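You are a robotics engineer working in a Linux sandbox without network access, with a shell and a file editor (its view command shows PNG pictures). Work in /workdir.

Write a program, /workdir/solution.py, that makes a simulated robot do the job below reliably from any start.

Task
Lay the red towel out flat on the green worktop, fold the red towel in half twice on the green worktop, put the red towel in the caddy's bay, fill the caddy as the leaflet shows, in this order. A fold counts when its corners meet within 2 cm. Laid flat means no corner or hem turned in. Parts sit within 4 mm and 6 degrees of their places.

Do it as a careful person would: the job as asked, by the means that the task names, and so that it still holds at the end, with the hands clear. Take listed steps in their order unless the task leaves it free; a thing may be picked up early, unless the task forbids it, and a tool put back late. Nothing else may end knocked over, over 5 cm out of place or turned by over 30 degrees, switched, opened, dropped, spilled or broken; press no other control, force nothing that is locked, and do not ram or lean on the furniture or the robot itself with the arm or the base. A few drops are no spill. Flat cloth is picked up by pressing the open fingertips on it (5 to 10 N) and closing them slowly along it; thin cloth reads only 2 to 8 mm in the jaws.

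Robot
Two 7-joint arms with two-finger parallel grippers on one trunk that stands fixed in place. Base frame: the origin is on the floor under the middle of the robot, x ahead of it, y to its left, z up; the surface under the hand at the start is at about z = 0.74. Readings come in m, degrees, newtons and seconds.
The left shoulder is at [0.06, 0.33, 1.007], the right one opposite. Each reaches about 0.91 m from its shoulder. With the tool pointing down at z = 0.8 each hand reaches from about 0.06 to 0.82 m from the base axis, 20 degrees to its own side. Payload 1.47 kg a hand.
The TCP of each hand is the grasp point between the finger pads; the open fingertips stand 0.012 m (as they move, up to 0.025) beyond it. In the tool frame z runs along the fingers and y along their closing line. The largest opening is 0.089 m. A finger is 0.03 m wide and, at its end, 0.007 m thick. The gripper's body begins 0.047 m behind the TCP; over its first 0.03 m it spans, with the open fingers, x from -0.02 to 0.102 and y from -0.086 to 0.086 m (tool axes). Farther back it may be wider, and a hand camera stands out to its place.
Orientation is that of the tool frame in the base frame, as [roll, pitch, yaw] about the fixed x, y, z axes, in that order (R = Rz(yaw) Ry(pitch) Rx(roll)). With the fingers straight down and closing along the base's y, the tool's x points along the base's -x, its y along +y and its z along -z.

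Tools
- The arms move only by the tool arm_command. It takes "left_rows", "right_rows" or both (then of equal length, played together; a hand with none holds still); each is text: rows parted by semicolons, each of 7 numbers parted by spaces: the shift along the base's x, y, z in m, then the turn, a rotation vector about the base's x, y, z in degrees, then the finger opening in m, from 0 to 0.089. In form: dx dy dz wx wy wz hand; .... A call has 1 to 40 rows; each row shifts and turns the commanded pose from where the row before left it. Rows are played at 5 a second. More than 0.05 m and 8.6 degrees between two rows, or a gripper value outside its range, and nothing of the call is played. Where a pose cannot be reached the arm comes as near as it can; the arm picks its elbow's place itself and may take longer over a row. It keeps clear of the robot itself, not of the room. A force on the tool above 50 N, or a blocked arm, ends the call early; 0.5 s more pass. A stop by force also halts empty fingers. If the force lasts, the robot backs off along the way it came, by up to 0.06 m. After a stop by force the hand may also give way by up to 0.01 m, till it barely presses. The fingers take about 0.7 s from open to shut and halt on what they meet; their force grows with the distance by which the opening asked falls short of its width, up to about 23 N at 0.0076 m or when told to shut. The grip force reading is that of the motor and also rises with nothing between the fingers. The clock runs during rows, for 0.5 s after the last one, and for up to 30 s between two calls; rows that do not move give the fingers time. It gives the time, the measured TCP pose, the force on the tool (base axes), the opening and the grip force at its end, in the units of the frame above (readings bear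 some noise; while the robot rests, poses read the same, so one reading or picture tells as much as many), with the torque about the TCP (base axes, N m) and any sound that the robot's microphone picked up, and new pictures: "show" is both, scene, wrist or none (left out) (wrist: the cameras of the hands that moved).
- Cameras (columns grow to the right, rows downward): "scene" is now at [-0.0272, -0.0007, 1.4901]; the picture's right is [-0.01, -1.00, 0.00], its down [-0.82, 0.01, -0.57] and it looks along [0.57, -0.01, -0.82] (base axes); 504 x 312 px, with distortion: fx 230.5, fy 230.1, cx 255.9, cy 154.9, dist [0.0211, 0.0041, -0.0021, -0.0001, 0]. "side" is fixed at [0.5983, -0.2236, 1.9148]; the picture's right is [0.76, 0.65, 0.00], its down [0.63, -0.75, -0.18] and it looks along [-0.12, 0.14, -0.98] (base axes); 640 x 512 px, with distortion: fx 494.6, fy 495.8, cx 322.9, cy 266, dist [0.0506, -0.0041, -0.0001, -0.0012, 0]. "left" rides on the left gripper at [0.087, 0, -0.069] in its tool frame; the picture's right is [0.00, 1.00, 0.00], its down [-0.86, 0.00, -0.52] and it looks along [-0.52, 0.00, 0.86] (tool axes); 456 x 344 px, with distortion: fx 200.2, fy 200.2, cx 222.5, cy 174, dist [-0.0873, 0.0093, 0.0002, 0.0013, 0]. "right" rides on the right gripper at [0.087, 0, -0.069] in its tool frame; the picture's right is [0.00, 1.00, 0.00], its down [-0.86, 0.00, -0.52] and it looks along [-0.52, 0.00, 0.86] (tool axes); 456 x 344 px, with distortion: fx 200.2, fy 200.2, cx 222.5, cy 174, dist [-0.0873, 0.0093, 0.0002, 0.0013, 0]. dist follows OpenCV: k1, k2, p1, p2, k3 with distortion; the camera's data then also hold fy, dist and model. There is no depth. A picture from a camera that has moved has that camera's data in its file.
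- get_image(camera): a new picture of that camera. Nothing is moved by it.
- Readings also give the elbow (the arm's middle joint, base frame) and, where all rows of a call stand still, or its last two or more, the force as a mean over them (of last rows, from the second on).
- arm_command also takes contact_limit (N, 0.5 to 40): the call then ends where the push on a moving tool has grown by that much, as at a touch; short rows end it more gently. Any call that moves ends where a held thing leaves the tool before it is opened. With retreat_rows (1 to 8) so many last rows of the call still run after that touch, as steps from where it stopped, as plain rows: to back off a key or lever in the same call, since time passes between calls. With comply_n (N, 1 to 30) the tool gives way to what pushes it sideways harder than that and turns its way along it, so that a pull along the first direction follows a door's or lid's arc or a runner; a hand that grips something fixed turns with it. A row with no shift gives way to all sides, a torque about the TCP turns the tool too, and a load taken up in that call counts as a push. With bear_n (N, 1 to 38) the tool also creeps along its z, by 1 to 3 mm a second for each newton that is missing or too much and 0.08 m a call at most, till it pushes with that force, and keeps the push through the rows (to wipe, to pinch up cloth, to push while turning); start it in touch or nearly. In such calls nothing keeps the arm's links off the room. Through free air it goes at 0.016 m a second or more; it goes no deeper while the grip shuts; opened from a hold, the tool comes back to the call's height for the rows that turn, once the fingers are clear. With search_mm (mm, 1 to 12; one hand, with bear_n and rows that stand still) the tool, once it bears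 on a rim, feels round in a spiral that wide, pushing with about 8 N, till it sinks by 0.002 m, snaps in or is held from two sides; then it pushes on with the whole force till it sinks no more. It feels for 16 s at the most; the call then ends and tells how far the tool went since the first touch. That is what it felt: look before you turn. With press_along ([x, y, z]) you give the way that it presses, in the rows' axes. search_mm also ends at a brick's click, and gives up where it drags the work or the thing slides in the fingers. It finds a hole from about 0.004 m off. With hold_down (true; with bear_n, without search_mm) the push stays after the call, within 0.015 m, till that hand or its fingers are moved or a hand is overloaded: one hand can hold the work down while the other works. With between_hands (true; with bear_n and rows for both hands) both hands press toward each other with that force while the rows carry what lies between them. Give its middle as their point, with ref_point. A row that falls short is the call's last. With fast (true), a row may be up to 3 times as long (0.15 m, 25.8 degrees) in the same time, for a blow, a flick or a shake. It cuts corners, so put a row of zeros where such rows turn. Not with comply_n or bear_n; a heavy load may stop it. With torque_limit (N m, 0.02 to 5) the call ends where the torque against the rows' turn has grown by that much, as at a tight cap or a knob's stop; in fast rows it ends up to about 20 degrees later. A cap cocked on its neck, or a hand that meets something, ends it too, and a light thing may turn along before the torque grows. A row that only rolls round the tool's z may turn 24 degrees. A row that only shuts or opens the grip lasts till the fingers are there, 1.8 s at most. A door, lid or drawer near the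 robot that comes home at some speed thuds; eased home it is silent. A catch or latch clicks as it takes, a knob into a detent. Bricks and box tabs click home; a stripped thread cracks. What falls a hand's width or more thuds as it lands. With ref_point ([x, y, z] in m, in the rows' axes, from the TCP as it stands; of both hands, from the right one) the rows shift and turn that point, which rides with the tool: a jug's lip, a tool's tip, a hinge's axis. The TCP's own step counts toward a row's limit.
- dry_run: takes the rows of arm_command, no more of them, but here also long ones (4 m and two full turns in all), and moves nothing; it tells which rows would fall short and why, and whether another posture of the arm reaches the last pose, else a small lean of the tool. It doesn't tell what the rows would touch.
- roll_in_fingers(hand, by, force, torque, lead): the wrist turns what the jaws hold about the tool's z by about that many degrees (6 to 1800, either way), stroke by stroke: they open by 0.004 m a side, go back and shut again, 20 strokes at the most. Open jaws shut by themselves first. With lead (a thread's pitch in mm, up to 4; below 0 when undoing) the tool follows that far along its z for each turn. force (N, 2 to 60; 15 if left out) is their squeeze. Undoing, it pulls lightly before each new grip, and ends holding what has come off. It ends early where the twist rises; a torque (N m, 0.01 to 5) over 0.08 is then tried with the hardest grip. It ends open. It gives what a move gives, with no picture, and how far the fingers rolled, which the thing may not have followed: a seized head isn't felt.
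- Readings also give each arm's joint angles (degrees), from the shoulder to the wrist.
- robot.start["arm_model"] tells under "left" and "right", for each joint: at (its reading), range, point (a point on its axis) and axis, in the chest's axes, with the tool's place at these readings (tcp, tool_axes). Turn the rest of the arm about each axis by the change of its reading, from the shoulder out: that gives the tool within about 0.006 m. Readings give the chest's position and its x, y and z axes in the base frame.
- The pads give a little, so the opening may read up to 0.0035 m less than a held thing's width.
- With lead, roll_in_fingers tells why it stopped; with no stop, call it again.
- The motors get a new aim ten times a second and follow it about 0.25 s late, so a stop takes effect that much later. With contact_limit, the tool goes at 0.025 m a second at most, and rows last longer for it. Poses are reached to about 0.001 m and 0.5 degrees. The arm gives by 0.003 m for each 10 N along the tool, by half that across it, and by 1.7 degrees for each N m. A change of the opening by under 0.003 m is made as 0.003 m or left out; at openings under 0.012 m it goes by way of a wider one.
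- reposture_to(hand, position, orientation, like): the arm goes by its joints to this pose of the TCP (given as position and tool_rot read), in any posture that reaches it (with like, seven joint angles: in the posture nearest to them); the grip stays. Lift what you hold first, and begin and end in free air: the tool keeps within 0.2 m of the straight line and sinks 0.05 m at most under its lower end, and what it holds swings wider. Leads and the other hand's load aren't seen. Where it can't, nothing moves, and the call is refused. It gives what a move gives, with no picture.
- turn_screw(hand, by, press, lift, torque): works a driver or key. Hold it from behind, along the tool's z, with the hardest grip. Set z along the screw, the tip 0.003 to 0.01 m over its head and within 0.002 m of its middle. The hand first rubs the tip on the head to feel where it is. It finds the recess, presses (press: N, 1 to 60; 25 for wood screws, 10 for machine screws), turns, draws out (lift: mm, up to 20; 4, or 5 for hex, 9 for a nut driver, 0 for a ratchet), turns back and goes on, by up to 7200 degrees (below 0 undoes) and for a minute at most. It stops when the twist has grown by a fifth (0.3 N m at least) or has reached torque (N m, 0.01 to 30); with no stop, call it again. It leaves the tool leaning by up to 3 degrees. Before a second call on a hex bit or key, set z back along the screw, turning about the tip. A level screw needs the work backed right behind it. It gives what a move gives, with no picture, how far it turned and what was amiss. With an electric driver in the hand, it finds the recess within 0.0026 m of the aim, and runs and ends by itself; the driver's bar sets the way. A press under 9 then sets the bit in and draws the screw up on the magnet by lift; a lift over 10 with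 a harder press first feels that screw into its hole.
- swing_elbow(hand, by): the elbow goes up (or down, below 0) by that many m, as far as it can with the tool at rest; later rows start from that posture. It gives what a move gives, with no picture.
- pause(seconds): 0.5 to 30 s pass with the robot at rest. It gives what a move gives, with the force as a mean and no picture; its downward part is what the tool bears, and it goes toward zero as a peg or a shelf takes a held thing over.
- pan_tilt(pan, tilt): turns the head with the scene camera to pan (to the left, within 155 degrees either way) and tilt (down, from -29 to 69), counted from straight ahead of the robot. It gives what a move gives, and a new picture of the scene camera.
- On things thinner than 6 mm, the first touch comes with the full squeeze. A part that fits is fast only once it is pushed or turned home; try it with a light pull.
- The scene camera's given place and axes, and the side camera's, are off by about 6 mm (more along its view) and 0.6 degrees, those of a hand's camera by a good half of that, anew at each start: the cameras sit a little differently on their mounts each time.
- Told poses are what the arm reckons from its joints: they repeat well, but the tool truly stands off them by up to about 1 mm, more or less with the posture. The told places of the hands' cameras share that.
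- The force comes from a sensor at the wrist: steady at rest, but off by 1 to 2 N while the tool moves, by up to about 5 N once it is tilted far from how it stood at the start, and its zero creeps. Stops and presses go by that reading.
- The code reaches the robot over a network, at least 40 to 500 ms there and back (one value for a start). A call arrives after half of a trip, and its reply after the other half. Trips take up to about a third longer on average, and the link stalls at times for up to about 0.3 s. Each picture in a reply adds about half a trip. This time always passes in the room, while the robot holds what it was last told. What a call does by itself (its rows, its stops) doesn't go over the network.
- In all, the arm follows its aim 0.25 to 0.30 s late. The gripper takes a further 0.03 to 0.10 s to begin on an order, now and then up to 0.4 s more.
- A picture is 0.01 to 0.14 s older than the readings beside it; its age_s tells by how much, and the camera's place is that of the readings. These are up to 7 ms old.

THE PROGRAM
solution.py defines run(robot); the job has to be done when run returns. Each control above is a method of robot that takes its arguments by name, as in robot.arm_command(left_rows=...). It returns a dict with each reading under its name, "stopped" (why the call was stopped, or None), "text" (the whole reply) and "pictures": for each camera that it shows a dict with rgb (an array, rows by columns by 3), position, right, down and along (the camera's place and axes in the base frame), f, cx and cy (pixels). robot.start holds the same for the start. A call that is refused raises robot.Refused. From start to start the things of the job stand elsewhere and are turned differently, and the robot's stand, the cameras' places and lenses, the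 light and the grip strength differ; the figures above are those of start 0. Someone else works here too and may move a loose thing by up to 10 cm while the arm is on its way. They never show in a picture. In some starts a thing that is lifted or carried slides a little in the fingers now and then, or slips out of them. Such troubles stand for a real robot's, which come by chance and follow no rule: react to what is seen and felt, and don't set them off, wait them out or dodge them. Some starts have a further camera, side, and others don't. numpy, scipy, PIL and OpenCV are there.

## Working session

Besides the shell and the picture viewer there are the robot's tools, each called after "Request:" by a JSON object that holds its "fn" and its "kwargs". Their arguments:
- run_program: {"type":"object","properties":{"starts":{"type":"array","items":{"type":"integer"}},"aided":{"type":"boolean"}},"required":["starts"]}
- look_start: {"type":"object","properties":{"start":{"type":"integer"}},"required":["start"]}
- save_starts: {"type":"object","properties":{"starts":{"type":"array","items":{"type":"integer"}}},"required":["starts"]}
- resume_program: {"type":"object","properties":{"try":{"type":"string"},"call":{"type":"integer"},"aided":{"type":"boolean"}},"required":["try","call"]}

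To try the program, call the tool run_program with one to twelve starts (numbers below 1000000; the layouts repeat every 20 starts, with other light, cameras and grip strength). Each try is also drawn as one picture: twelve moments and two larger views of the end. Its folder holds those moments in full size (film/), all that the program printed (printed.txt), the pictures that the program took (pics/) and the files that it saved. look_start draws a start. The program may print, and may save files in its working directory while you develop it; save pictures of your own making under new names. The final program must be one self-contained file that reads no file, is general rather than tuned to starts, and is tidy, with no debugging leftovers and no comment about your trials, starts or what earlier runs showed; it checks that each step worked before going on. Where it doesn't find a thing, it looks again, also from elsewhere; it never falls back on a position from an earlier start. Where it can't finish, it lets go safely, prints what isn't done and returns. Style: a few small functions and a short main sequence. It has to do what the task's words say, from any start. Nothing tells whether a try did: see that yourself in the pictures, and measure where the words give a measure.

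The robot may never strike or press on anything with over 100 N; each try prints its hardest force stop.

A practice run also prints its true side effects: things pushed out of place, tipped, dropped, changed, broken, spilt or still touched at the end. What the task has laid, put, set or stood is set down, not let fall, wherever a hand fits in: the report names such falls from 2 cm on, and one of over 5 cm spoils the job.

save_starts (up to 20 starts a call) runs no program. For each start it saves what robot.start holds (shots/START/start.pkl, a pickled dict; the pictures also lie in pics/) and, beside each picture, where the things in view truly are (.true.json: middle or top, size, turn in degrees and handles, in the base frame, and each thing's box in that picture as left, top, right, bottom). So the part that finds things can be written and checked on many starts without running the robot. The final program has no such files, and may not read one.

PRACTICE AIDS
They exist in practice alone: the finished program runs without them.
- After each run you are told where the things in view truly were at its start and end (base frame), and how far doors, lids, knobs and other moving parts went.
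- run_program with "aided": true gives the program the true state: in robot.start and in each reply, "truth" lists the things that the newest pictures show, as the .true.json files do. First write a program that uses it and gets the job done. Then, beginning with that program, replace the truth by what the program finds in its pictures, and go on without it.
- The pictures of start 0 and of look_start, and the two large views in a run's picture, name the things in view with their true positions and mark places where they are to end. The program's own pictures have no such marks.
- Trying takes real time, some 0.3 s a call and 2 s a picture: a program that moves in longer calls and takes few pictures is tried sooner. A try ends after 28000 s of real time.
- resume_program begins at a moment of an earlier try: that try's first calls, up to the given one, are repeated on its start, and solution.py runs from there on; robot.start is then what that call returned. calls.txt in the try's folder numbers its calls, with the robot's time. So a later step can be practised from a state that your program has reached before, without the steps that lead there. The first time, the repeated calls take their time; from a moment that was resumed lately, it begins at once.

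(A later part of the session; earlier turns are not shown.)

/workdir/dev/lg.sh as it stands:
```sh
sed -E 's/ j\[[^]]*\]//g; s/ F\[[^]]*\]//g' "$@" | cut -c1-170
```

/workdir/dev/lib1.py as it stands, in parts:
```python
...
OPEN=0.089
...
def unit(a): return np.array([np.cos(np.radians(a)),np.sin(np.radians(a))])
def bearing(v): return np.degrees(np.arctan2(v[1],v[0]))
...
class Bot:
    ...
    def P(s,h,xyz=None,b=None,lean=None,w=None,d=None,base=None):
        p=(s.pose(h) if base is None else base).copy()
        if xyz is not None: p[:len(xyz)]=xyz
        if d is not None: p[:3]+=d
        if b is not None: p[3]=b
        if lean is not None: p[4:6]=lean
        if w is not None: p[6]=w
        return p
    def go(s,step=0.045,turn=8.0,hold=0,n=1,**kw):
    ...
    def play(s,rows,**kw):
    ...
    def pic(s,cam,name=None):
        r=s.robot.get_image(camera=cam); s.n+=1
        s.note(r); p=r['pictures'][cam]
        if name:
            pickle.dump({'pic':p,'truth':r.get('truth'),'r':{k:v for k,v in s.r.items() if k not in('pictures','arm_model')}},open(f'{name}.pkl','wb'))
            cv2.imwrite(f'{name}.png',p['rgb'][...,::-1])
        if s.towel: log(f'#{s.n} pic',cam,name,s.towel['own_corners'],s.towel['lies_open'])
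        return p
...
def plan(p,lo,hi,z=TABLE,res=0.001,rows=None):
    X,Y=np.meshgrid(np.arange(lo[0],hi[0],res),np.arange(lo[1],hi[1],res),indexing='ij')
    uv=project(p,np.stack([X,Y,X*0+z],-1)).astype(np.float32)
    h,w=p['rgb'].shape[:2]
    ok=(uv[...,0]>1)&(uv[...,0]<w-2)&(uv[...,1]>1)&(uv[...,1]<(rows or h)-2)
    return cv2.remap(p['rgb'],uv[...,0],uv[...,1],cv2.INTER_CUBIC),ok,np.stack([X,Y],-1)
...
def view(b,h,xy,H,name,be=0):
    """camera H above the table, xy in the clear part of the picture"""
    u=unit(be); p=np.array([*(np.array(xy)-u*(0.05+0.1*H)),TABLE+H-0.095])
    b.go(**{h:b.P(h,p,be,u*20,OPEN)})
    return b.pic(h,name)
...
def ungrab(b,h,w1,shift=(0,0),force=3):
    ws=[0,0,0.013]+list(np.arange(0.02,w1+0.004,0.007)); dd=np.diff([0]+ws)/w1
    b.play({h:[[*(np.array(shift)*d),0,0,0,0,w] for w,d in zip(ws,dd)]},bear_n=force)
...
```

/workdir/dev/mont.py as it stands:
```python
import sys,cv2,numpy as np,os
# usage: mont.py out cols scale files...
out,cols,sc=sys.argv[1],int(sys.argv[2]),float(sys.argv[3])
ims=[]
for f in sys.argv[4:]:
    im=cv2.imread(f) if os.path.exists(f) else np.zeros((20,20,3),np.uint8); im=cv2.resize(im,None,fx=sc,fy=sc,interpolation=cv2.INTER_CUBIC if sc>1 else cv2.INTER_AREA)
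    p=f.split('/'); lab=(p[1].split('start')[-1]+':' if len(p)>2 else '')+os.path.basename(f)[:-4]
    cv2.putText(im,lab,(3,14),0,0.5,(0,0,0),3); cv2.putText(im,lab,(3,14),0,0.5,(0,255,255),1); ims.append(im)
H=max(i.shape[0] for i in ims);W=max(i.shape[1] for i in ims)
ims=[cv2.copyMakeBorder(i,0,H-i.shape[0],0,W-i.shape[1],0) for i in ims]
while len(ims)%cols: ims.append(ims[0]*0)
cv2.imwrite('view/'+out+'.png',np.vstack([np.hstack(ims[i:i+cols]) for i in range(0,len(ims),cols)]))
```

```bash
cd /workdir; sh dev/lg.sh runs/011_start0/log.txt; python3 dev/mont.py a 4 0.85 runs/011_start0/{a0,b0,a1,s1,a2,b2,t,c0,c1,s2,c2,u}.png
```

```text
#1 pic left None [[0.296, -0.036, 0.741], [0.582, -0.05, 0.741], [0.586, 0.383, 0.741], [0.303, 0.358, 0.742]] 0.96
#2 t=74.4 (4.3/4s) r14 L [0.445 0.356 0.92 ] [-91   0   0] w0.0889 R [ 0.439 -0.027  0.919] [89  0  0] w0.0436 
#3 t=76.5 (2.1/3s) r5 L [0.445 0.355 0.768] [-91   0   0] w0.0548 R [ 0.439 -0.028  0.768] [89  0  0] w0.0548 
#4 t=81.0 (4.5/15s) r10 L [0.447 0.354 0.766] [-91   0   0] w0.0024 R [ 0.441 -0.026  0.767] [89  0  0] w0.0117 
#5 pic left a0 [[0.321, -0.05, 0.741], [0.564, -0.05, 0.741], [0.561, 0.384, 0.741], [0.317, 0.371, 0.742]] 0.88
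#6 pic right b0 [[0.321, -0.05, 0.741], [0.564, -0.05, 0.741], [0.561, 0.384, 0.741], [0.317, 0.371, 0.742]] 0.88
#7 t=85.0 (4.0/11s) r10 L [0.397 0.386 0.916] [-90   0   0] w0.0024 R [ 0.399 -0.001  0.916] [90  0  0] w0.0117 
#8 pic left a1 [[0.405, -0.026, 0.773], [0.399, -0.016, 0.762], [0.411, 0.415, 0.776], [0.397, 0.393, 0.749]] 0.11
#9 pic scene s1 [[0.409, -0.026, 0.774], [0.403, -0.015, 0.762], [0.409, 0.416, 0.776], [0.396, 0.393, 0.749]] 0.12
#10 t=89.2 (4.2/14s) r12 L [0.63  0.385 0.771] [-90   0   0] w0.0024 R [0.63  0.    0.769] [90  0  0] w0.0117 
#11 pic left a2 [[0.512, -0.028, 0.741], [0.497, -0.017, 0.743], [0.518, 0.417, 0.744], [0.486, 0.395, 0.744]] 0.51
#12 pic right b2 [[0.512, -0.028, 0.741], [0.497, -0.017, 0.743], [0.518, 0.417, 0.744], [0.486, 0.395, 0.744]] 0.51
#13 t=91.8 (2.6/6s) r4 L [0.645 0.385 0.77 ] [-90   0   0] w0.0299 R [ 0.645 -0.     0.77 ] [90  0  0] w0.0299 
#14 t=95.9 (4.1/6s) r16 L [0.449 0.2   0.95 ] [0 0 0] w0.0299 R [ 0.4   -0.249  1.049] [ 0 20  0] w0.0299 
#15 t=97.4 (1.5/1s) r3 L [0.47  0.2   0.945] [ 0 20  0] w0.0889 
#16 pic left t [[0.512, -0.029, 0.741], [0.497, -0.017, 0.743], [0.517, 0.417, 0.744], [0.486, 0.395, 0.744]] 0.52
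#17 t=99.5 (2.1/2s) r3 L [0.574 0.191 0.901] [0 0 0] w0.0889 
#18 t=101.2 (1.7/2s) r4 L [0.572 0.193 0.767] [0 0 0] w0.0649 
#19 t=105.2 (4.0/11s) r11 L [0.575 0.193 0.767] [1 0 0] w0.0103 
#20 pic left c0 [[0.516, -0.006, 0.743], [0.501, 0.005, 0.743], [0.518, 0.394, 0.745], [0.487, 0.371, 0.744]] 0.46
#21 t=109.0 (3.8/14s) r12 L [0.498 0.18  0.986] [0 0 0] w0.0099 
#22 pic left c1 [[0.48, 0.178, 0.75], [0.494, 0.114, 0.743], [0.555, 0.257, 0.743], [0.451, 0.207, 0.773]] 0.14
#23 pic scene s2 [[0.481, 0.177, 0.75], [0.494, 0.114, 0.743], [0.555, 0.257, 0.743], [0.451, 0.207, 0.773]] 0.14
#24 t=114.0 (5.0/21s) r16 L [0.5   0.479 0.772] [0 0 0] w0.0099 
#25 pic left c2 [[0.418, 0.283, 0.741], [0.549, 0.236, 0.742], [0.546, 0.298, 0.741], [0.451, 0.305, 0.741]] 0.3
#26 t=116.1 (2.1/7s) r4 L [0.5   0.499 0.773] [0 0 0] w0.04 
#27 t=118.4 (2.3/5s) r6 L [0.42  0.381 0.92 ] [0 0 0] w0.04 
#28 t=119.8 (1.4/1s) r3 L [0.428 0.38  0.865] [ 0 20  0] w0.0884 
#29 pic left u [[0.417, 0.29, 0.741], [0.549, 0.242, 0.743], [0.545, 0.305, 0.741], [0.451, 0.311, 0.741]] 0.31
```

View /workdir/view/a.png

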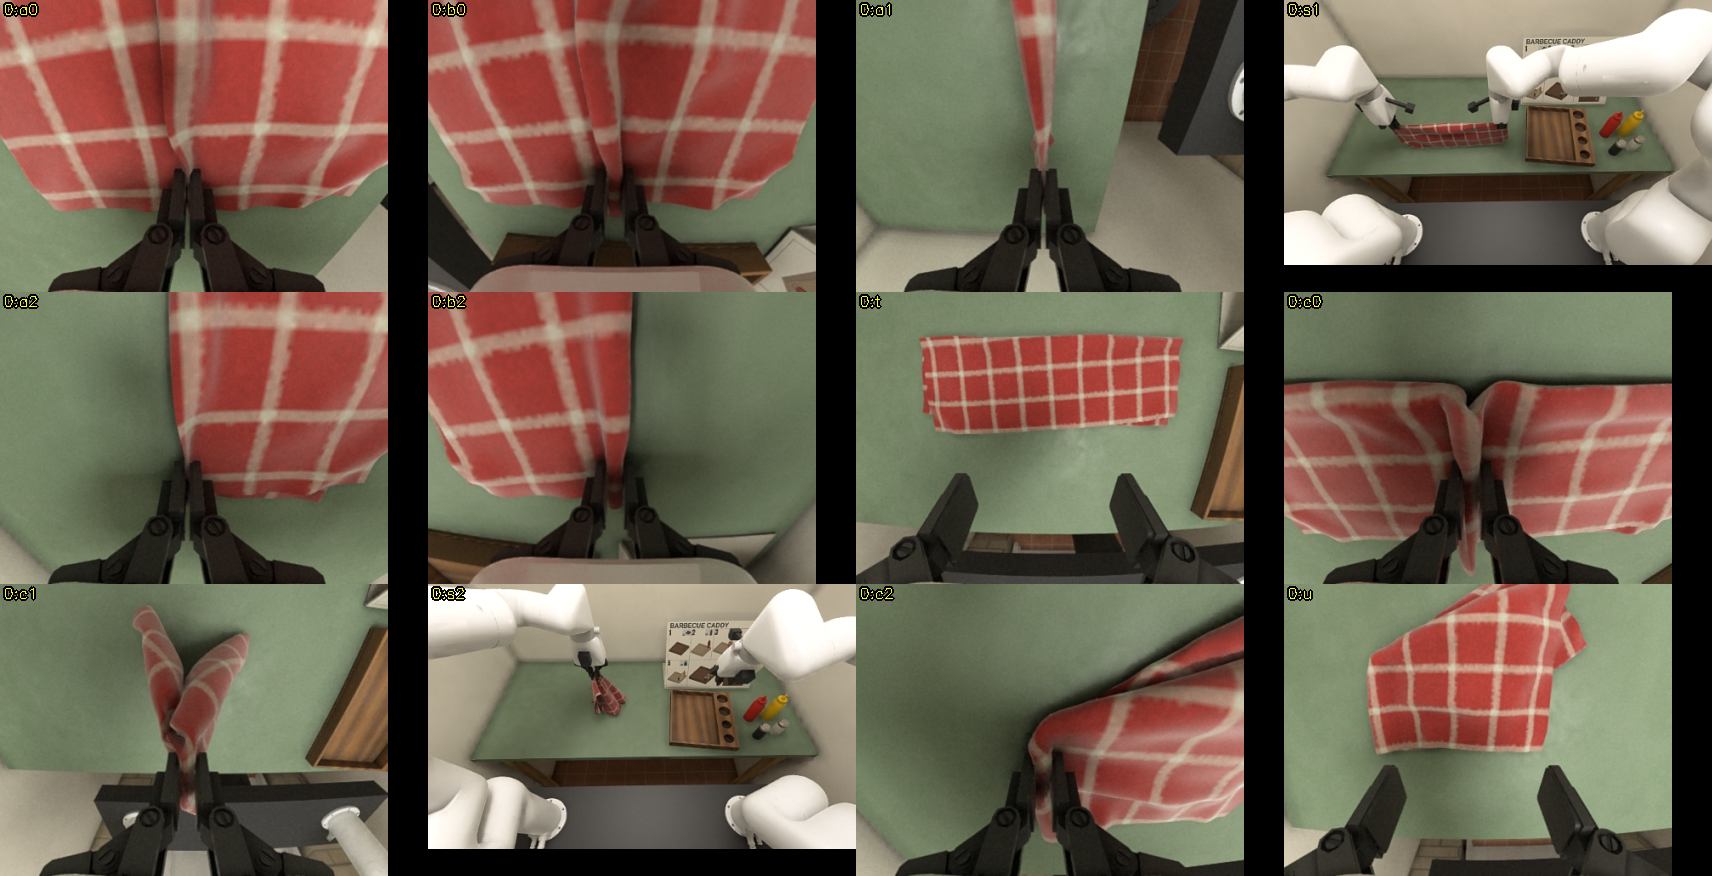

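```bash
cd /workdir
cat > dev/e10.py <<'E'
def grabs(b,S,w0,force=7,dw=0.007):
    """S: hand -> (mid xy, beta); symmetric closing"""
    b.go(**{h:[b.P(h,[*m,z],be,(0,0),w0) for z in (0.80,0.785,0.768)] for h,(m,be) in S.items()})
    ws=[w0,w0]+list(np.arange(w0-dw,0.0125,-dw))+[0,0]
    b.play({h:[[0,0,0.0002*(-1)**i,0,0,0,w] for i,w in enumerate(ws)] for h in S},bear_n=force)
def run(robot):
    b=Bot(robot); L,R='left','right'
    b.pic(L); own=np.array(b.towel['own_corners'])[:,:2]
    nr,fr,fl,nl=own
    u=(fl-fr)/np.linalg.norm(fl-fr); n=np.array([u[1],-u[0]]); a=bearing(n)
    pL=(fl+fr)/2-n*0.016; pR=pL-n*0.258
    b.go(left=b.P(L,[*pL,0.86],a,(0,0),0.05))
    b.go(right=[b.P(R,[pR[0],-0.05,0.86],a+90,(0,0),0.05),b.P(R,[*pR,0.82],a+180,(0,0),0.05)])
    b.pic('scene','s0')
    grabs(b,{L:(pL,a),R:(pR,a+180)},0.05)
    def both(path,D,off,**k):
        b.go(left=[b.P(L,[*(np.array([x,y])+unit(t)*D/2),z],t+off[0]) for x,y,z,t in path],right=[b.P(R,[*(np.array([x,y])-unit(t)*D/2),z],t+off[1]) for x,y,z,t in path],**k)
    c=(pL+pR)/2; D=0.26
    both([(*c,0.83,5),(0.48,0.08,0.99,30)],D,(0,180),hold=3,step=0.03)
    b.pic('scene','s1')
    v=unit(120); c=np.array([0.52,0.03])
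    both([(*c,0.985,30),(*(c+v*0.25),0.79,30),(*(c+v*0.29),0.77,30)],D,(0,180),step=0.025)
    b.go(left=b.P(L,w=0.03,d=[*v*0.015,0]),right=b.P(R,w=0.03,d=[*v*0.015,0]),n=3,hold=1)
    b.go(left=[b.P(L,d=[0,0.01,0.06]),b.P(L,[0.5,0.35,0.95],0)],right=[b.P(R,d=[0,0.01,0.05]),b.P(R,[0.35,-0.15,0.95],90,(0,0))])
    view(b,L,c+v*0.2,0.3,'t')
    own=np.array(b.towel['own_corners'])[:,:2]
    eN,eF=(own[0]+own[3])/2,(own[1]+own[2])/2; u=(eF-eN)/np.linalg.norm(eF-eN); n=np.array([-u[1],u[0]]); a=bearing(n)
    pR=(eN+eF)/2+n*0.02; pL=pR+n*0.18
    b.go(left=b.P(L,[*pL,0.86],a,(0,0),0.055))
    b.go(right=b.P(R,[*pR,0.86],a-180,(0,0),0.055))
    grabs(b,{L:(pL,a),R:(pR,a-180)},0.055)
    b.pic('scene','s2')
    c=(pL+pR)/2; D=0.182
    both([(*c,0.83,a),(0.6,0.12,0.93,90)],D,(0,-180),hold=3,step=0.03)
    both([(0.58,0.12,0.91,90),(0.41,0.12,0.79,90),(0.38,0.12,0.774,90)],D,(0,-180),step=0.025)
    b.go(left=b.P(L,w=0.035,d=[-0.015,0,0]),right=b.P(R,w=0.035,d=[-0.015,0,0]),n=3,hold=1)
    b.go(left=[b.P(L,d=[-0.01,0,0.06]),b.P(L,[0.4,0.4,0.95],0)],right=[b.P(R,d=[-0.01,0,0.06]),b.P(R,[0.35,0.05,0.9],0,(0,0))])
    view(b,R,[0.44,0.12],0.22,'u')
    own=np.array(b.towel['own_corners'])[:,:2]
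    p=own.mean(0)+[-0.06,0.016]
    b.go(right=b.P(R,[*p,0.86],90,(0,0),0.065))
    grabs(b,{R:(p,90)},0.065)
    b.pic(R,'c0')
    bay=b.things["caddy's bay"]; k=np.array(bay['top'][:2]); a=-6; v=unit(a)
    b.go(right=[b.P(R,[*(p+[0,0.03]),0.85]),b.P(R,[*(p+[0,0.08]),1.02])],step=0.03,hold=2)
    b.pic('scene','s3')
    b.go(right=b.P(R,[*(k+v*0.13),1.02],a),hold=3,step=0.03)
    b.pic('scene','s4')
    b.go(right=[b.P(R,[*(k+v*0.115),0.985]),b.P(R,[*(k-v*0.08),0.81]),b.P(R,[*(k-v*0.1),0.777])],step=0.025)
    b.pic(R,'c1')
    ungrab(b,R,0.065)
    b.go(right=b.P(R,d=[0,0,0.1]))
    view(b,R,k,0.25,'v')
E
cat dev/lib1.py dev/e10.py > solution.py
```

```text
(no output)
```

Request:
{"fn": "resume_program", "kwargs": {"try": "006_start0", "call": 31, "aided": true}}

```text
start 0: the program ran to its end; ended at 175 s after 38 calls; force stops 0; side effects: none; picture: runs/012_start0/film.png
truly, at the start (base frame, m): red towel middle [0.486, 0.391, 0.755], its own corners [[0.424, 0.437, 0.741], [0.395, 0.29, 0.742], [0.565, 0.272, 0.741], [0.647, 0.469, 0.741]], 37% lying open; green worktop top [0.56, 0.0, 0.74], turned 90.0 degrees; caddy's bay top [0.453, -0.216, 0.746], turned -96.0 degrees; barbecue caddy middle [0.45, -0.25, 0.757], turned -96.0 degrees; ketchup bottle middle [0.454, -0.467, 0.818], turned -83.0 degrees; mustard bottle middle [0.458, -0.546, 0.818], turned -80.0 degrees; salt pot middle [0.379, -0.552, 0.781], turned 153.0 degrees; pepper pot middle [0.361, -0.473, 0.781], turned -17.0 degrees; leaflet middle [0.729, -0.312, 0.873], turned -90.0 degrees
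truly, at the end (base frame, m): red towel middle [0.484, -0.171, 0.759], its own corners [[0.529, -0.224, 0.747], [0.354, -0.221, 0.753], [0.622, -0.039, 0.741], [0.506, -0.077, 0.741]], 33% lying open; green worktop top [0.56, 0.0, 0.74], turned 90.0 degrees; caddy's bay top [0.453, -0.216, 0.746], turned -96.0 degrees; barbecue caddy middle [0.45, -0.25, 0.757], turned -96.0 degrees; ketchup bottle middle [0.454, -0.467, 0.818], turned -83.0 degrees; mustard bottle middle [0.458, -0.546, 0.818], turned -80.0 degrees; salt pot middle [0.379, -0.552, 0.781], turned 153.0 degrees; pepper pot middle [0.361, -0.473, 0.781], turned -17.0 degrees; leaflet middle [0.729, -0.312, 0.873], turned -90.0 degrees
```

```bash
cd /workdir; d=$(ls -d runs/*_start0 | tail -1); sh dev/lg.sh $d/log.txt; python3 dev/mont.py a 4 0.85 $d/{s0,s1,t,s2,u,c0,s3,s4,c1,v}.png
```

```text
#1 pic left None [[0.296, -0.036, 0.741], [0.582, -0.05, 0.741], [0.586, 0.383, 0.741], [0.303, 0.358, 0.742]] 0.96
#2 t=73.0 (2.9/3s) r6 L [0.569 0.167 0.859] [-1  0  0] w0.0504 
#3 t=79.1 (6.1/8s) r26 R [0.31  0.169 0.821] [180   0   0] w0.0495 
#4 pic scene s0 [[0.296, -0.036, 0.741], [0.582, -0.05, 0.741], [0.586, 0.383, 0.741], [0.303, 0.358, 0.742]] 0.96
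#5 t=81.4 (2.3/3s) r4 L [0.568 0.167 0.768] [-1  0  0] w0.0504 R [0.311 0.169 0.768] [180   0   0] w0.0495 
#6 t=89.5 (8.1/34s) r9 L [0.57  0.166 0.767] [-1  0  0] w0.0059 R [0.311 0.17  0.766] [180   0   0] w0.0055 
#7 t=93.2 (3.7/17s) r14 L [0.591 0.146 0.986] [30  0  0] w0.0024 R [0.366 0.013 0.986] [210   0   0] w0.0024 
#8 pic scene s1 [[0.368, 0.024, 0.746], [0.618, 0.152, 0.766], [0.592, 0.165, 0.758], [0.357, 0.012, 0.782]] 0.08
#9 t=98.2 (5.0/26s) r18 L [0.488 0.346 0.77 ] [30  0 -1] w0.0024 R [0.264 0.216 0.77 ] [210   1   0] w0.0029 
#10 t=99.9 (1.7/8s) r4 L [0.48  0.359 0.77 ] [30  0  0] w0.0297 R [0.256 0.229 0.77 ] [210   0   0] w0.0297 
#11 t=104.3 (4.4/9s) r18 L [0.499 0.35  0.95 ] [0 0 0] w0.0297 R [ 0.35 -0.15  0.95] [90  0  0] w0.0297 
#12 t=106.2 (1.9/2s) r5 L [0.339 0.203 0.945] [ 0 20  0] w0.0889 
#13 pic left t [[0.374, 0.032, 0.741], [0.613, 0.188, 0.741], [0.597, 0.184, 0.741], [0.329, 0.061, 0.741]] 0.53
#14 t=111.1 (4.9/5s) r18 L [0.383 0.292 0.861] [119   0   0] w0.0548 
#15 t=116.3 (5.2/6s) r19 R [0.468 0.133 0.86 ] [-61   0   1] w0.0548 
#16 t=117.9 (1.6/3s) r4 L [0.382 0.291 0.768] [119   0   0] w0.0548 R [0.469 0.135 0.768] [-61   0   0] w0.0552 
#17 t=126.6 (8.7/45s) r10 L [0.384 0.29  0.767] [119   0   0] w0.0044 R [0.47  0.136 0.767] [-61   0   0] w0.0112 
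#18 pic scene s2 [[0.393, 0.045, 0.741], [0.598, 0.178, 0.741], [0.582, 0.173, 0.741], [0.348, 0.072, 0.741]] 0.46
#19 t=131.0 (4.4/22s) r15 L [0.598 0.212 0.926] [90  0  0] w0.004 R [0.599 0.027 0.925] [-90   0   0] w0.0108 
#20 t=134.2 (3.2/20s) r12 L [0.38  0.211 0.775] [90  0  0] w0.004 R [0.38  0.029 0.774] [-90   0   0] w0.0108 
#21 t=135.9 (1.7/8s) r4 L [0.365 0.21  0.774] [90  0  0] w0.0352 R [0.365 0.029 0.774] [-90   0   0] w0.0348 
#22 t=139.5 (3.6/6s) r14 L [0.4   0.401 0.95 ] [0 0 0] w0.0352 R [0.35  0.051 0.9  ] [0 0 0] w0.0348 
#23 t=141.0 (1.5/2s) r3 R [0.368 0.121 0.865] [ 0 20  0] w0.0884 
#24 pic right u [[0.492, -0.004, 0.742], [0.512, 0.015, 0.741], [0.578, 0.119, 0.742], [0.494, 0.125, 0.741]] 0.33
#25 t=145.1 (4.1/4s) r14 R [0.459 0.08  0.861] [90  0  0] w0.0664 
#26 t=147.7 (2.6/6s) r4 R [0.459 0.079 0.767] [90  0  0] w0.0645 
#27 t=155.7 (8.0/40s) r11 R [0.459 0.082 0.77 ] [90  0  0] w0.0024 
#28 pic right c0 [[0.499, 0.003, 0.741], [0.508, 0.053, 0.741], [0.565, 0.102, 0.741], [0.49, 0.126, 0.741]] 0.29
#29 t=159.2 (3.5/16s) r11 R [0.459 0.158 1.015] [90  0  0] w0.0024 
#30 pic scene s3 [[0.481, 0.07, 0.782], [0.465, 0.11, 0.949], [0.567, 0.121, 0.743], [0.486, 0.142, 0.741]] 0.15
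#31 t=163.9 (4.7/19s) r17 R [ 0.582 -0.23   1.019] [-6  0  0] w0.0024 
#32 pic scene s4 [[0.522, -0.209, 0.778], [0.534, -0.228, 0.951], [0.715, -0.074, 0.773], [0.506, -0.077, 0.741]] 0.29
#33 t=168.2 (4.3/21s) r15 R [ 0.354 -0.205  0.778] [-6  0  0] w0.0024 
#34 pic right c1 [[0.529, -0.223, 0.747], [0.342, -0.203, 0.746], [0.623, -0.04, 0.741], [0.506, -0.077, 0.741]] 0.31
#35 t=171.7 (3.5/15s) r10 R [ 0.353 -0.205  0.771] [-6  0  0] w0.0616 
#36 t=173.2 (1.5/7s) r3 R [ 0.353 -0.205  0.871] [-6  0  0] w0.0616 
#37 t=174.8 (1.6/2s) r4 R [ 0.378 -0.216  0.895] [ 0 20  0] w0.0889 
#38 pic right v [[0.529, -0.224, 0.747], [0.354, -0.221, 0.753], [0.622, -0.039, 0.741], [0.506, -0.077, 0.741]] 0.33
```

View /workdir/view/a.png

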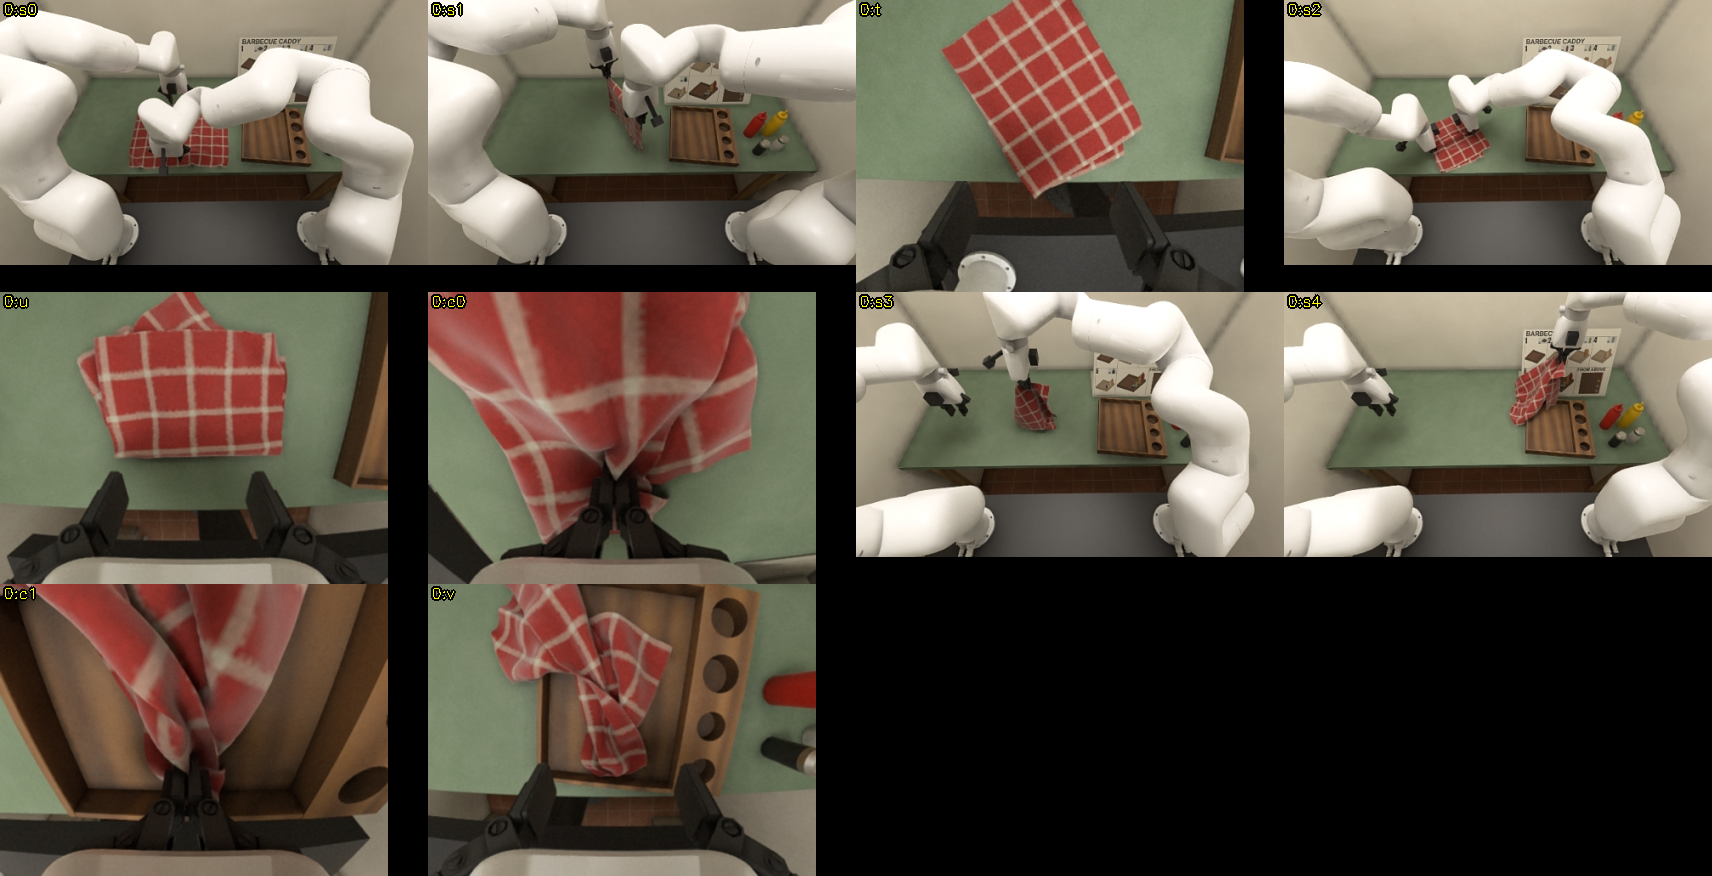

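```bash
cd /workdir
grep -n get_image runs/012_start0/calls.txt | cut -c1-100 | tail -12
cat > dev/e11.py <<'E'
def grabs(b,S,w0,force=7,dw=0.007,low=0.0125):
    """S: hand -> (mid xy, beta); symmetric closing"""
    b.go(**{h:[b.P(h,[*m,z],be,(0,0),w0) for z in (0.79,0.769)] for h,(m,be) in S.items()})
    ws=[w0,w0]+list(np.arange(w0-dw,low,-dw))+[0,0]
    b.play({h:[[*(unit(S[h][1])*0.0006*(-1)**i),0,0,0,0,w] for i,w in enumerate(ws)] for h in S},bear_n=force)
def opens(b,S,w1):
    ws=[0,0.013]+list(np.arange(0.023,w1+0.005,0.01)); ws=np.minimum(ws,OPEN)
    b.play({h:[[*(unit(S[h][1])*0.0006*(-1)**i),0,0,0,0,w] for i,w in enumerate(ws)] for h in S},bear_n=4)
def run(robot):
    b=Bot(robot); L,R='left','right'
    b.pic(L); own=np.array(b.towel['own_corners'])[:,:2]
    v=unit(120); u=unit(30)
    F=(own[1]+own[2])/2+v*0.11; N=(own[0]+own[3])/2+v*0.11
    b.go(left=b.P(L,[*F,0.86],30,(0,0),0.05))
    b.go(right=[b.P(R,[N[0],-0.05,0.86],120,(0,0),0.05),b.P(R,[*N,0.82],210,(0,0),0.05)])
    for i,(w0,f,rot,s) in enumerate([(0.055,7,0,0),(0.085,7,0,0.005),(0.055,12,0,0.01),(0.07,7,15,0.015),(0.085,10,0,0.0)]):
        S={L:(F-u*0.02+v*s,30+rot),R:(N+u*0.025+v*s,210+rot)}
        grabs(b,S,w0,f)
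        b.pic(L,f'a{i}'); b.pic(R,f'b{i}')
        b.go(left=b.P(L,d=[0,0,0.04]),right=b.P(R,d=[0,0,0.04]),step=0.015)
        b.pic(L,f'c{i}'); b.pic(R,f'd{i}')
        b.go(left=b.P(L,d=[0,0,-0.039]),right=b.P(R,d=[0,0,-0.039]),step=0.02)
        opens(b,S,OPEN)
E
cat dev/lib1.py dev/e11.py > solution.py
```

```text
31:31 70.1 s get_image
32:32 70.6 s get_image
35:35 79.4 s get_image
39:39 93.5 s get_image
44:44 106.5 s get_image
49:49 127.0 s get_image
55:55 141.2 s get_image
59:59 156.1 s get_image
61:61 159.5 s get_image
63:63 164.2 s get_image
65:65 168.5 s get_image
69:69 175.2 s get_image
```

Request:
{"fn": "resume_program", "kwargs": {"try": "012_start0", "call": 44, "aided": true}}

```text
start 0: the program ran to its end; ended at 190 s after 48 calls; force stops 0; side effects: cd towel is still touched; picture: runs/013_start0/film.png
truly, at the start (base frame, m): red towel middle [0.486, 0.391, 0.755], its own corners [[0.424, 0.437, 0.741], [0.395, 0.29, 0.742], [0.565, 0.272, 0.741], [0.647, 0.469, 0.741]], 37% lying open; green worktop top [0.56, 0.0, 0.74], turned 90.0 degrees; caddy's bay top [0.453, -0.216, 0.746], turned -96.0 degrees; barbecue caddy middle [0.45, -0.25, 0.757], turned -96.0 degrees; ketchup bottle middle [0.454, -0.467, 0.818], turned -83.0 degrees; mustard bottle middle [0.458, -0.546, 0.818], turned -80.0 degrees; salt pot middle [0.379, -0.552, 0.781], turned 153.0 degrees; pepper pot middle [0.361, -0.473, 0.781], turned -17.0 degrees; leaflet middle [0.729, -0.312, 0.873], turned -90.0 degrees
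truly, at the end (base frame, m): red towel middle [0.426, 0.215, 0.748], its own corners [[0.36, 0.073, 0.741], [0.593, 0.207, 0.741], [0.578, 0.19, 0.741], [0.311, 0.095, 0.741]], 38% lying open; green worktop top [0.56, 0.0, 0.74], turned 90.0 degrees; caddy's bay top [0.453, -0.216, 0.746], turned -96.0 degrees; barbecue caddy middle [0.45, -0.25, 0.757], turned -96.0 degrees; ketchup bottle middle [0.454, -0.467, 0.818], turned -83.0 degrees; mustard bottle middle [0.458, -0.546, 0.818], turned -80.0 degrees; salt pot middle [0.379, -0.552, 0.781], turned 153.0 degrees; pepper pot middle [0.361, -0.473, 0.781], turned -17.0 degrees
```

```bash
cd /workdir; d=$(ls -d runs/*_start0 | tail -1); sh dev/lg.sh $d/log.txt | grep -v "pic right"; cat > dev/zoom.py <<'E'
import sys,cv2,numpy as np,os
# zoom.py out cols scale x0 y0 x1 y1 files
out,cols,sc=sys.argv[1],int(sys.argv[2]),float(sys.argv[3]); x0,y0,x1,y1=map(int,sys.argv[4:8]); ims=[]
for f in sys.argv[8:]:
    im=cv2.imread(f) if os.path.exists(f) else np.zeros((600,700,3),np.uint8); im=cv2.resize(im[y0:y1,x0:x1],None,fx=sc,fy=sc,interpolation=cv2.INTER_CUBIC)
    p=f.split('/'); lab=p[1].split('start')[-1]+':'+os.path.basename(f)[:-4]
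    cv2.putText(im,lab,(3,14),0,0.5,(0,0,0),3); cv2.putText(im,lab,(3,14),0,0.5,(0,255,255),1); ims.append(im)
while len(ims)%cols: ims.append(ims[0]*0)
cv2.imwrite('view/'+out+'.png',np.vstack([np.hstack(ims[i:i+cols]) for i in range(0,len(ims),cols)]))
E
python3 dev/zoom.py a 5 1.8 140 130 310 260 $d/{a,c,b,d}{0,1,2,3,4}.png
```

```text
#1 pic left None [[0.374, 0.032, 0.741], [0.613, 0.188, 0.741], [0.597, 0.184, 0.741], [0.329, 0.061, 0.741]] 0.53
#2 t=109.5 (3.0/3s) r7 L [0.551 0.282 0.86 ] [30  0  0] w0.0499 
#3 t=113.7 (4.2/6s) r16 R [0.297 0.142 0.821] [210   0   0] w0.0504 
#4 t=115.1 (1.4/3s) r3 L [0.533 0.271 0.77 ] [30  0  0] w0.0552 R [0.319 0.154 0.769] [210   0   0] w0.0552 
#5 t=119.6 (4.5/25s) r10 L [0.535 0.271 0.768] [30  0  0] w0.0117 R [0.319 0.155 0.769] [210   0   0] w0.0079 
#6 pic left a0 [[0.359, 0.055, 0.741], [0.603, 0.207, 0.741], [0.588, 0.198, 0.741], [0.321, 0.081, 0.741]] 0.44
#8 t=122.6 (3.0/12s) r3 L [0.533 0.271 0.803] [30  0  0] w0.0117 R [0.318 0.154 0.803] [210   0   0] w0.0044 
#9 pic left c0 [[0.354, 0.062, 0.741], [0.596, 0.215, 0.741], [0.58, 0.194, 0.742], [0.306, 0.094, 0.741]] 0.41
#11 t=124.8 (2.2/7s) r2 L [0.534 0.271 0.769] [30  0  0] w0.0117 R [0.321 0.156 0.771] [210   0   1] w0.0044 
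#12 t=128.3 (3.5/18s) r10 L [0.532 0.272 0.759] [30  0  0] w0.0889 R [0.319 0.154 0.759] [210   0   0] w0.0889 
#13 t=129.7 (1.4/4s) r2 L [0.53  0.275 0.769] [30  0  0] w0.0847 R [0.315 0.159 0.769] [210   0   0] w0.0847 
#14 t=134.2 (4.5/23s) r14 L [0.531 0.275 0.768] [30  0  0] w0.004 R [0.316 0.161 0.768] [210   0   0] w0.0088 
#15 pic left a1 [[0.349, 0.072, 0.741], [0.589, 0.221, 0.741], [0.573, 0.192, 0.742], [0.297, 0.112, 0.746]] 0.38
#17 t=136.6 (2.4/9s) r3 L [0.529 0.275 0.804] [30  0  0] w0.0035 R [0.316 0.159 0.803] [210   0   0] w0.0084 
#18 pic left c1 [[0.346, 0.082, 0.741], [0.581, 0.237, 0.741], [0.567, 0.207, 0.742], [0.293, 0.114, 0.747]] 0.32
#20 t=138.8 (2.2/8s) r2 L [0.531 0.275 0.768] [30  0  0] w0.0035 R [0.316 0.16  0.767] [210   0   0] w0.0084 
#21 t=142.4 (3.6/16s) r10 L [0.53  0.275 0.76 ] [30  0  0] w0.0889 R [0.315 0.159 0.759] [210   0   0] w0.0889 
#22 t=143.8 (1.4/3s) r2 L [0.527 0.28  0.769] [30  0  0] w0.0548 R [0.314 0.163 0.769] [210   0   0] w0.0548 
#23 t=148.2 (4.4/23s) r10 L [0.532 0.28  0.768] [30  1  0] w0.0117 R [0.316 0.165 0.767] [210   0   1] w0.0048 
#24 pic left a2 [[0.347, 0.077, 0.741], [0.592, 0.223, 0.741], [0.575, 0.199, 0.741], [0.295, 0.11, 0.741]] 0.37
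#26 t=150.6 (2.4/9s) r3 L [0.527 0.28  0.8  ] [30  0  0] w0.0112 R [0.313 0.162 0.799] [210   0   0] w0.0048 
#27 pic left c2 [[0.339, 0.083, 0.741], [0.585, 0.23, 0.741], [0.568, 0.194, 0.743], [0.286, 0.12, 0.743]] 0.36
#29 t=152.8 (2.2/6s) r2 L [0.53  0.279 0.768] [30  1  0] w0.0112 R [0.315 0.165 0.767] [210   0   0] w0.0048 
#30 t=157.4 (4.6/20s) r10 L [0.528 0.28  0.755] [30  0  0] w0.0889 R [0.313 0.162 0.755] [210   0   0] w0.0889 
#31 t=159.0 (1.6/4s) r3 L [0.525 0.284 0.769] [45  0  0] w0.07 R [0.311 0.167 0.769] [225   0   0] w0.07 
#32 t=165.4 (6.4/31s) r12 L [0.526 0.284 0.767] [45  1  0] w0.0035 R [0.312 0.168 0.768] [225   0   0] w0.0108 
#33 pic left a3 [[0.34, 0.077, 0.741], [0.58, 0.233, 0.741], [0.565, 0.205, 0.742], [0.286, 0.108, 0.742]] 0.35
#35 t=167.8 (2.4/8s) r3 L [0.524 0.285 0.803] [45  0  0] w0.0035 R [0.311 0.167 0.803] [225   0   0] w0.0108 
#36 pic left c3 [[0.34, 0.085, 0.741], [0.575, 0.246, 0.741], [0.564, 0.215, 0.742], [0.291, 0.11, 0.749]] 0.32
#38 t=169.9 (2.1/8s) r2 L [0.525 0.284 0.767] [45  0  0] w0.0035 R [0.313 0.169 0.768] [225   0   0] w0.0103 
#39 t=175.0 (5.1/29s) r10 L [0.525 0.284 0.755] [45  0  0] w0.0889 R [0.31  0.167 0.755] [225   0   0] w0.0889 
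#40 t=176.5 (1.5/6s) r3 L [0.532 0.271 0.768] [30  0  0] w0.0845 R [0.319 0.154 0.768] [210   0   0] w0.0845 
#41 t=181.1 (4.6/29s) r14 L [0.534 0.271 0.768] [30  1  0] w0.0053 R [0.321 0.156 0.768] [210   0   0] w0.0143 
#42 pic left a4 [[0.345, 0.093, 0.741], [0.582, 0.249, 0.741], [0.57, 0.229, 0.742], [0.299, 0.119, 0.741]] 0.28
#44 t=183.6 (2.5/9s) r3 L [0.531 0.271 0.801] [30  0  0] w0.0053 R [0.319 0.154 0.801] [210   0   0] w0.0141 
#45 pic left c4 [[0.342, 0.098, 0.741], [0.569, 0.256, 0.743], [0.565, 0.228, 0.744], [0.294, 0.126, 0.746]] 0.26
#47 t=185.7 (2.1/8s) r2 L [0.534 0.27  0.767] [30  0  0] w0.0053 R [0.32  0.157 0.769] [210   0   0] w0.0143 
#48 t=190.1 (4.4/19s) r10 L [0.532 0.271 0.755] [30  0  0] w0.0889 R [0.318 0.154 0.757] [210   0   0] w0.0889 
```

View /workdir/view/a.png

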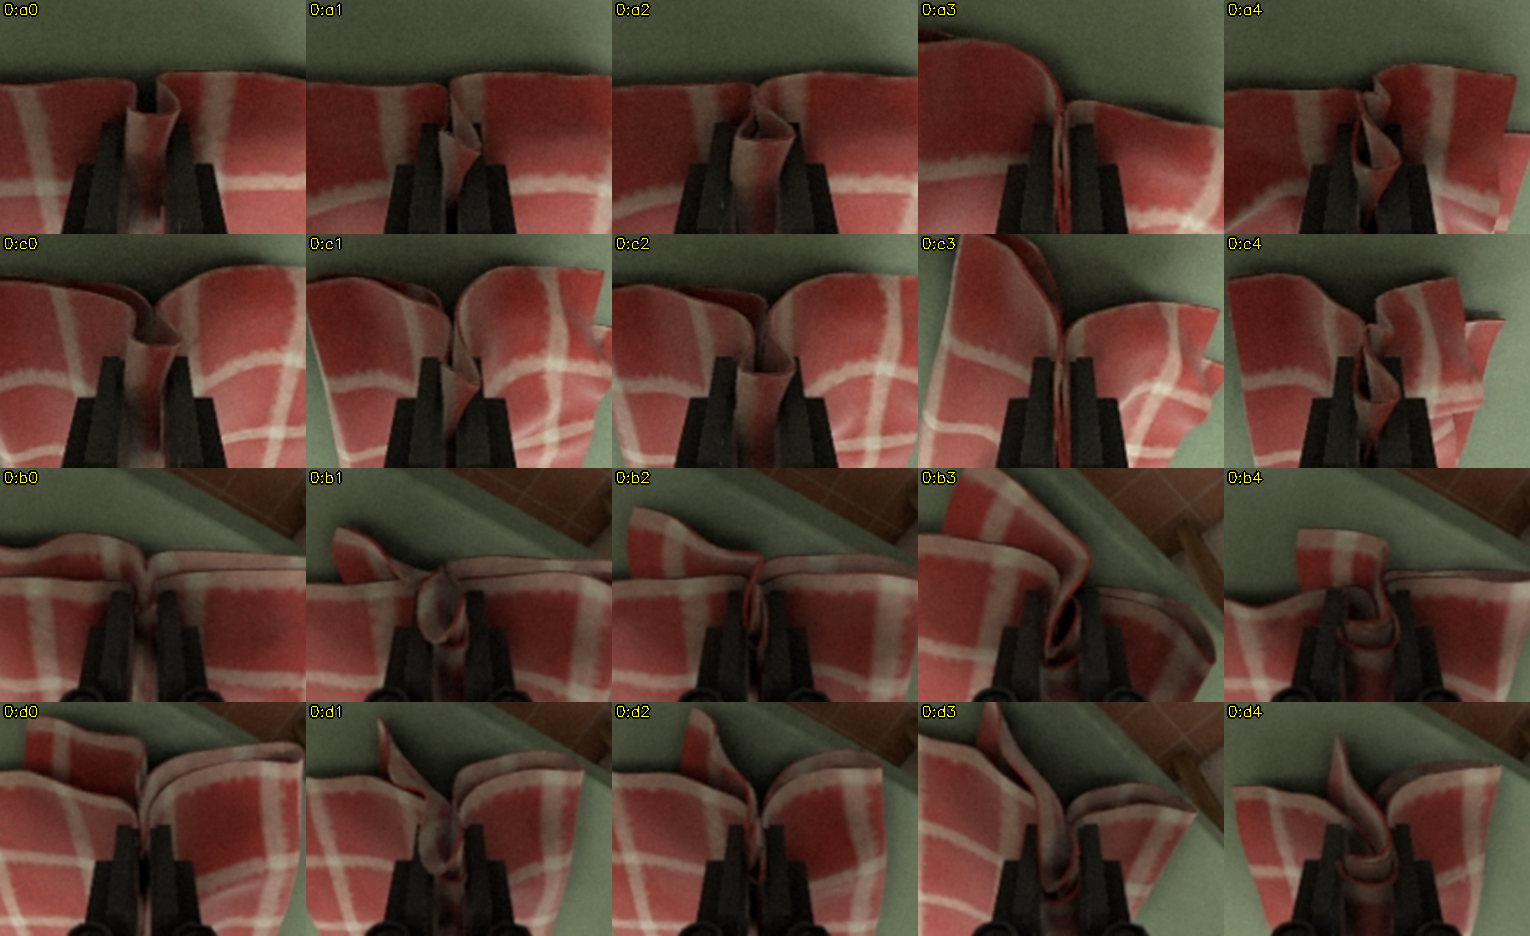

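```bash
cd /workdir
cat > dev/v1.py <<'E'
import sys; sys.path.insert(0,'dev')
from lib1 import *
ims=[]
for f in ['runs/006_start0/t3.pkl','runs/006_start1/t3.pkl','runs/006_start4/t3.pkl','runs/006_start10/t3.pkl','runs/012_start0/t.pkl','runs/011_start0/t.pkl']:
    d=pickle.load(open(f,'rb')); t=[t for t in d['truth'] if t['name']=='red towel'][0]
    own=np.array(t['own_corners']); c=own.mean(0)[:2]
    lo=c-[0.2,0.27]
    im,ok,XY=plan(d['pic'],lo,lo+[0.4,0.54],0.742)
    im=im[:400,:540].copy()
    for i,o in enumerate(own):
        q=((o[:2]-lo)*1000).astype(int); cv2.circle(im,(int(q[1]),int(q[0])),3,(0,255,255),1); cv2.putText(im,str(i),(int(q[1])+4,int(q[0])),0,0.5,(0,255,255))
    ims.append(im[::-1,::-1][...,::-1])
cv2.imwrite('view/a.png',np.vstack([np.hstack(ims[:3]),np.hstack(ims[3:])]))
print({k:v for k,v in t.items()})
E
python3 dev/v1.py
```

```text
{'name': 'red towel', 'centre': [0.566, 0.191, 0.743], 'corners': [[0.486, 0.395, 0.744], [0.497, -0.017, 0.743], [0.644, -0.023, 0.741], [0.64, 0.406, 0.753]], 'top_z': 0.755, 'own_corners': [[0.512, -0.029, 0.741], [0.497, -0.017, 0.743], [0.517, 0.417, 0.744], [0.486, 0.395, 0.744]], 'lies_open': 0.52}
```

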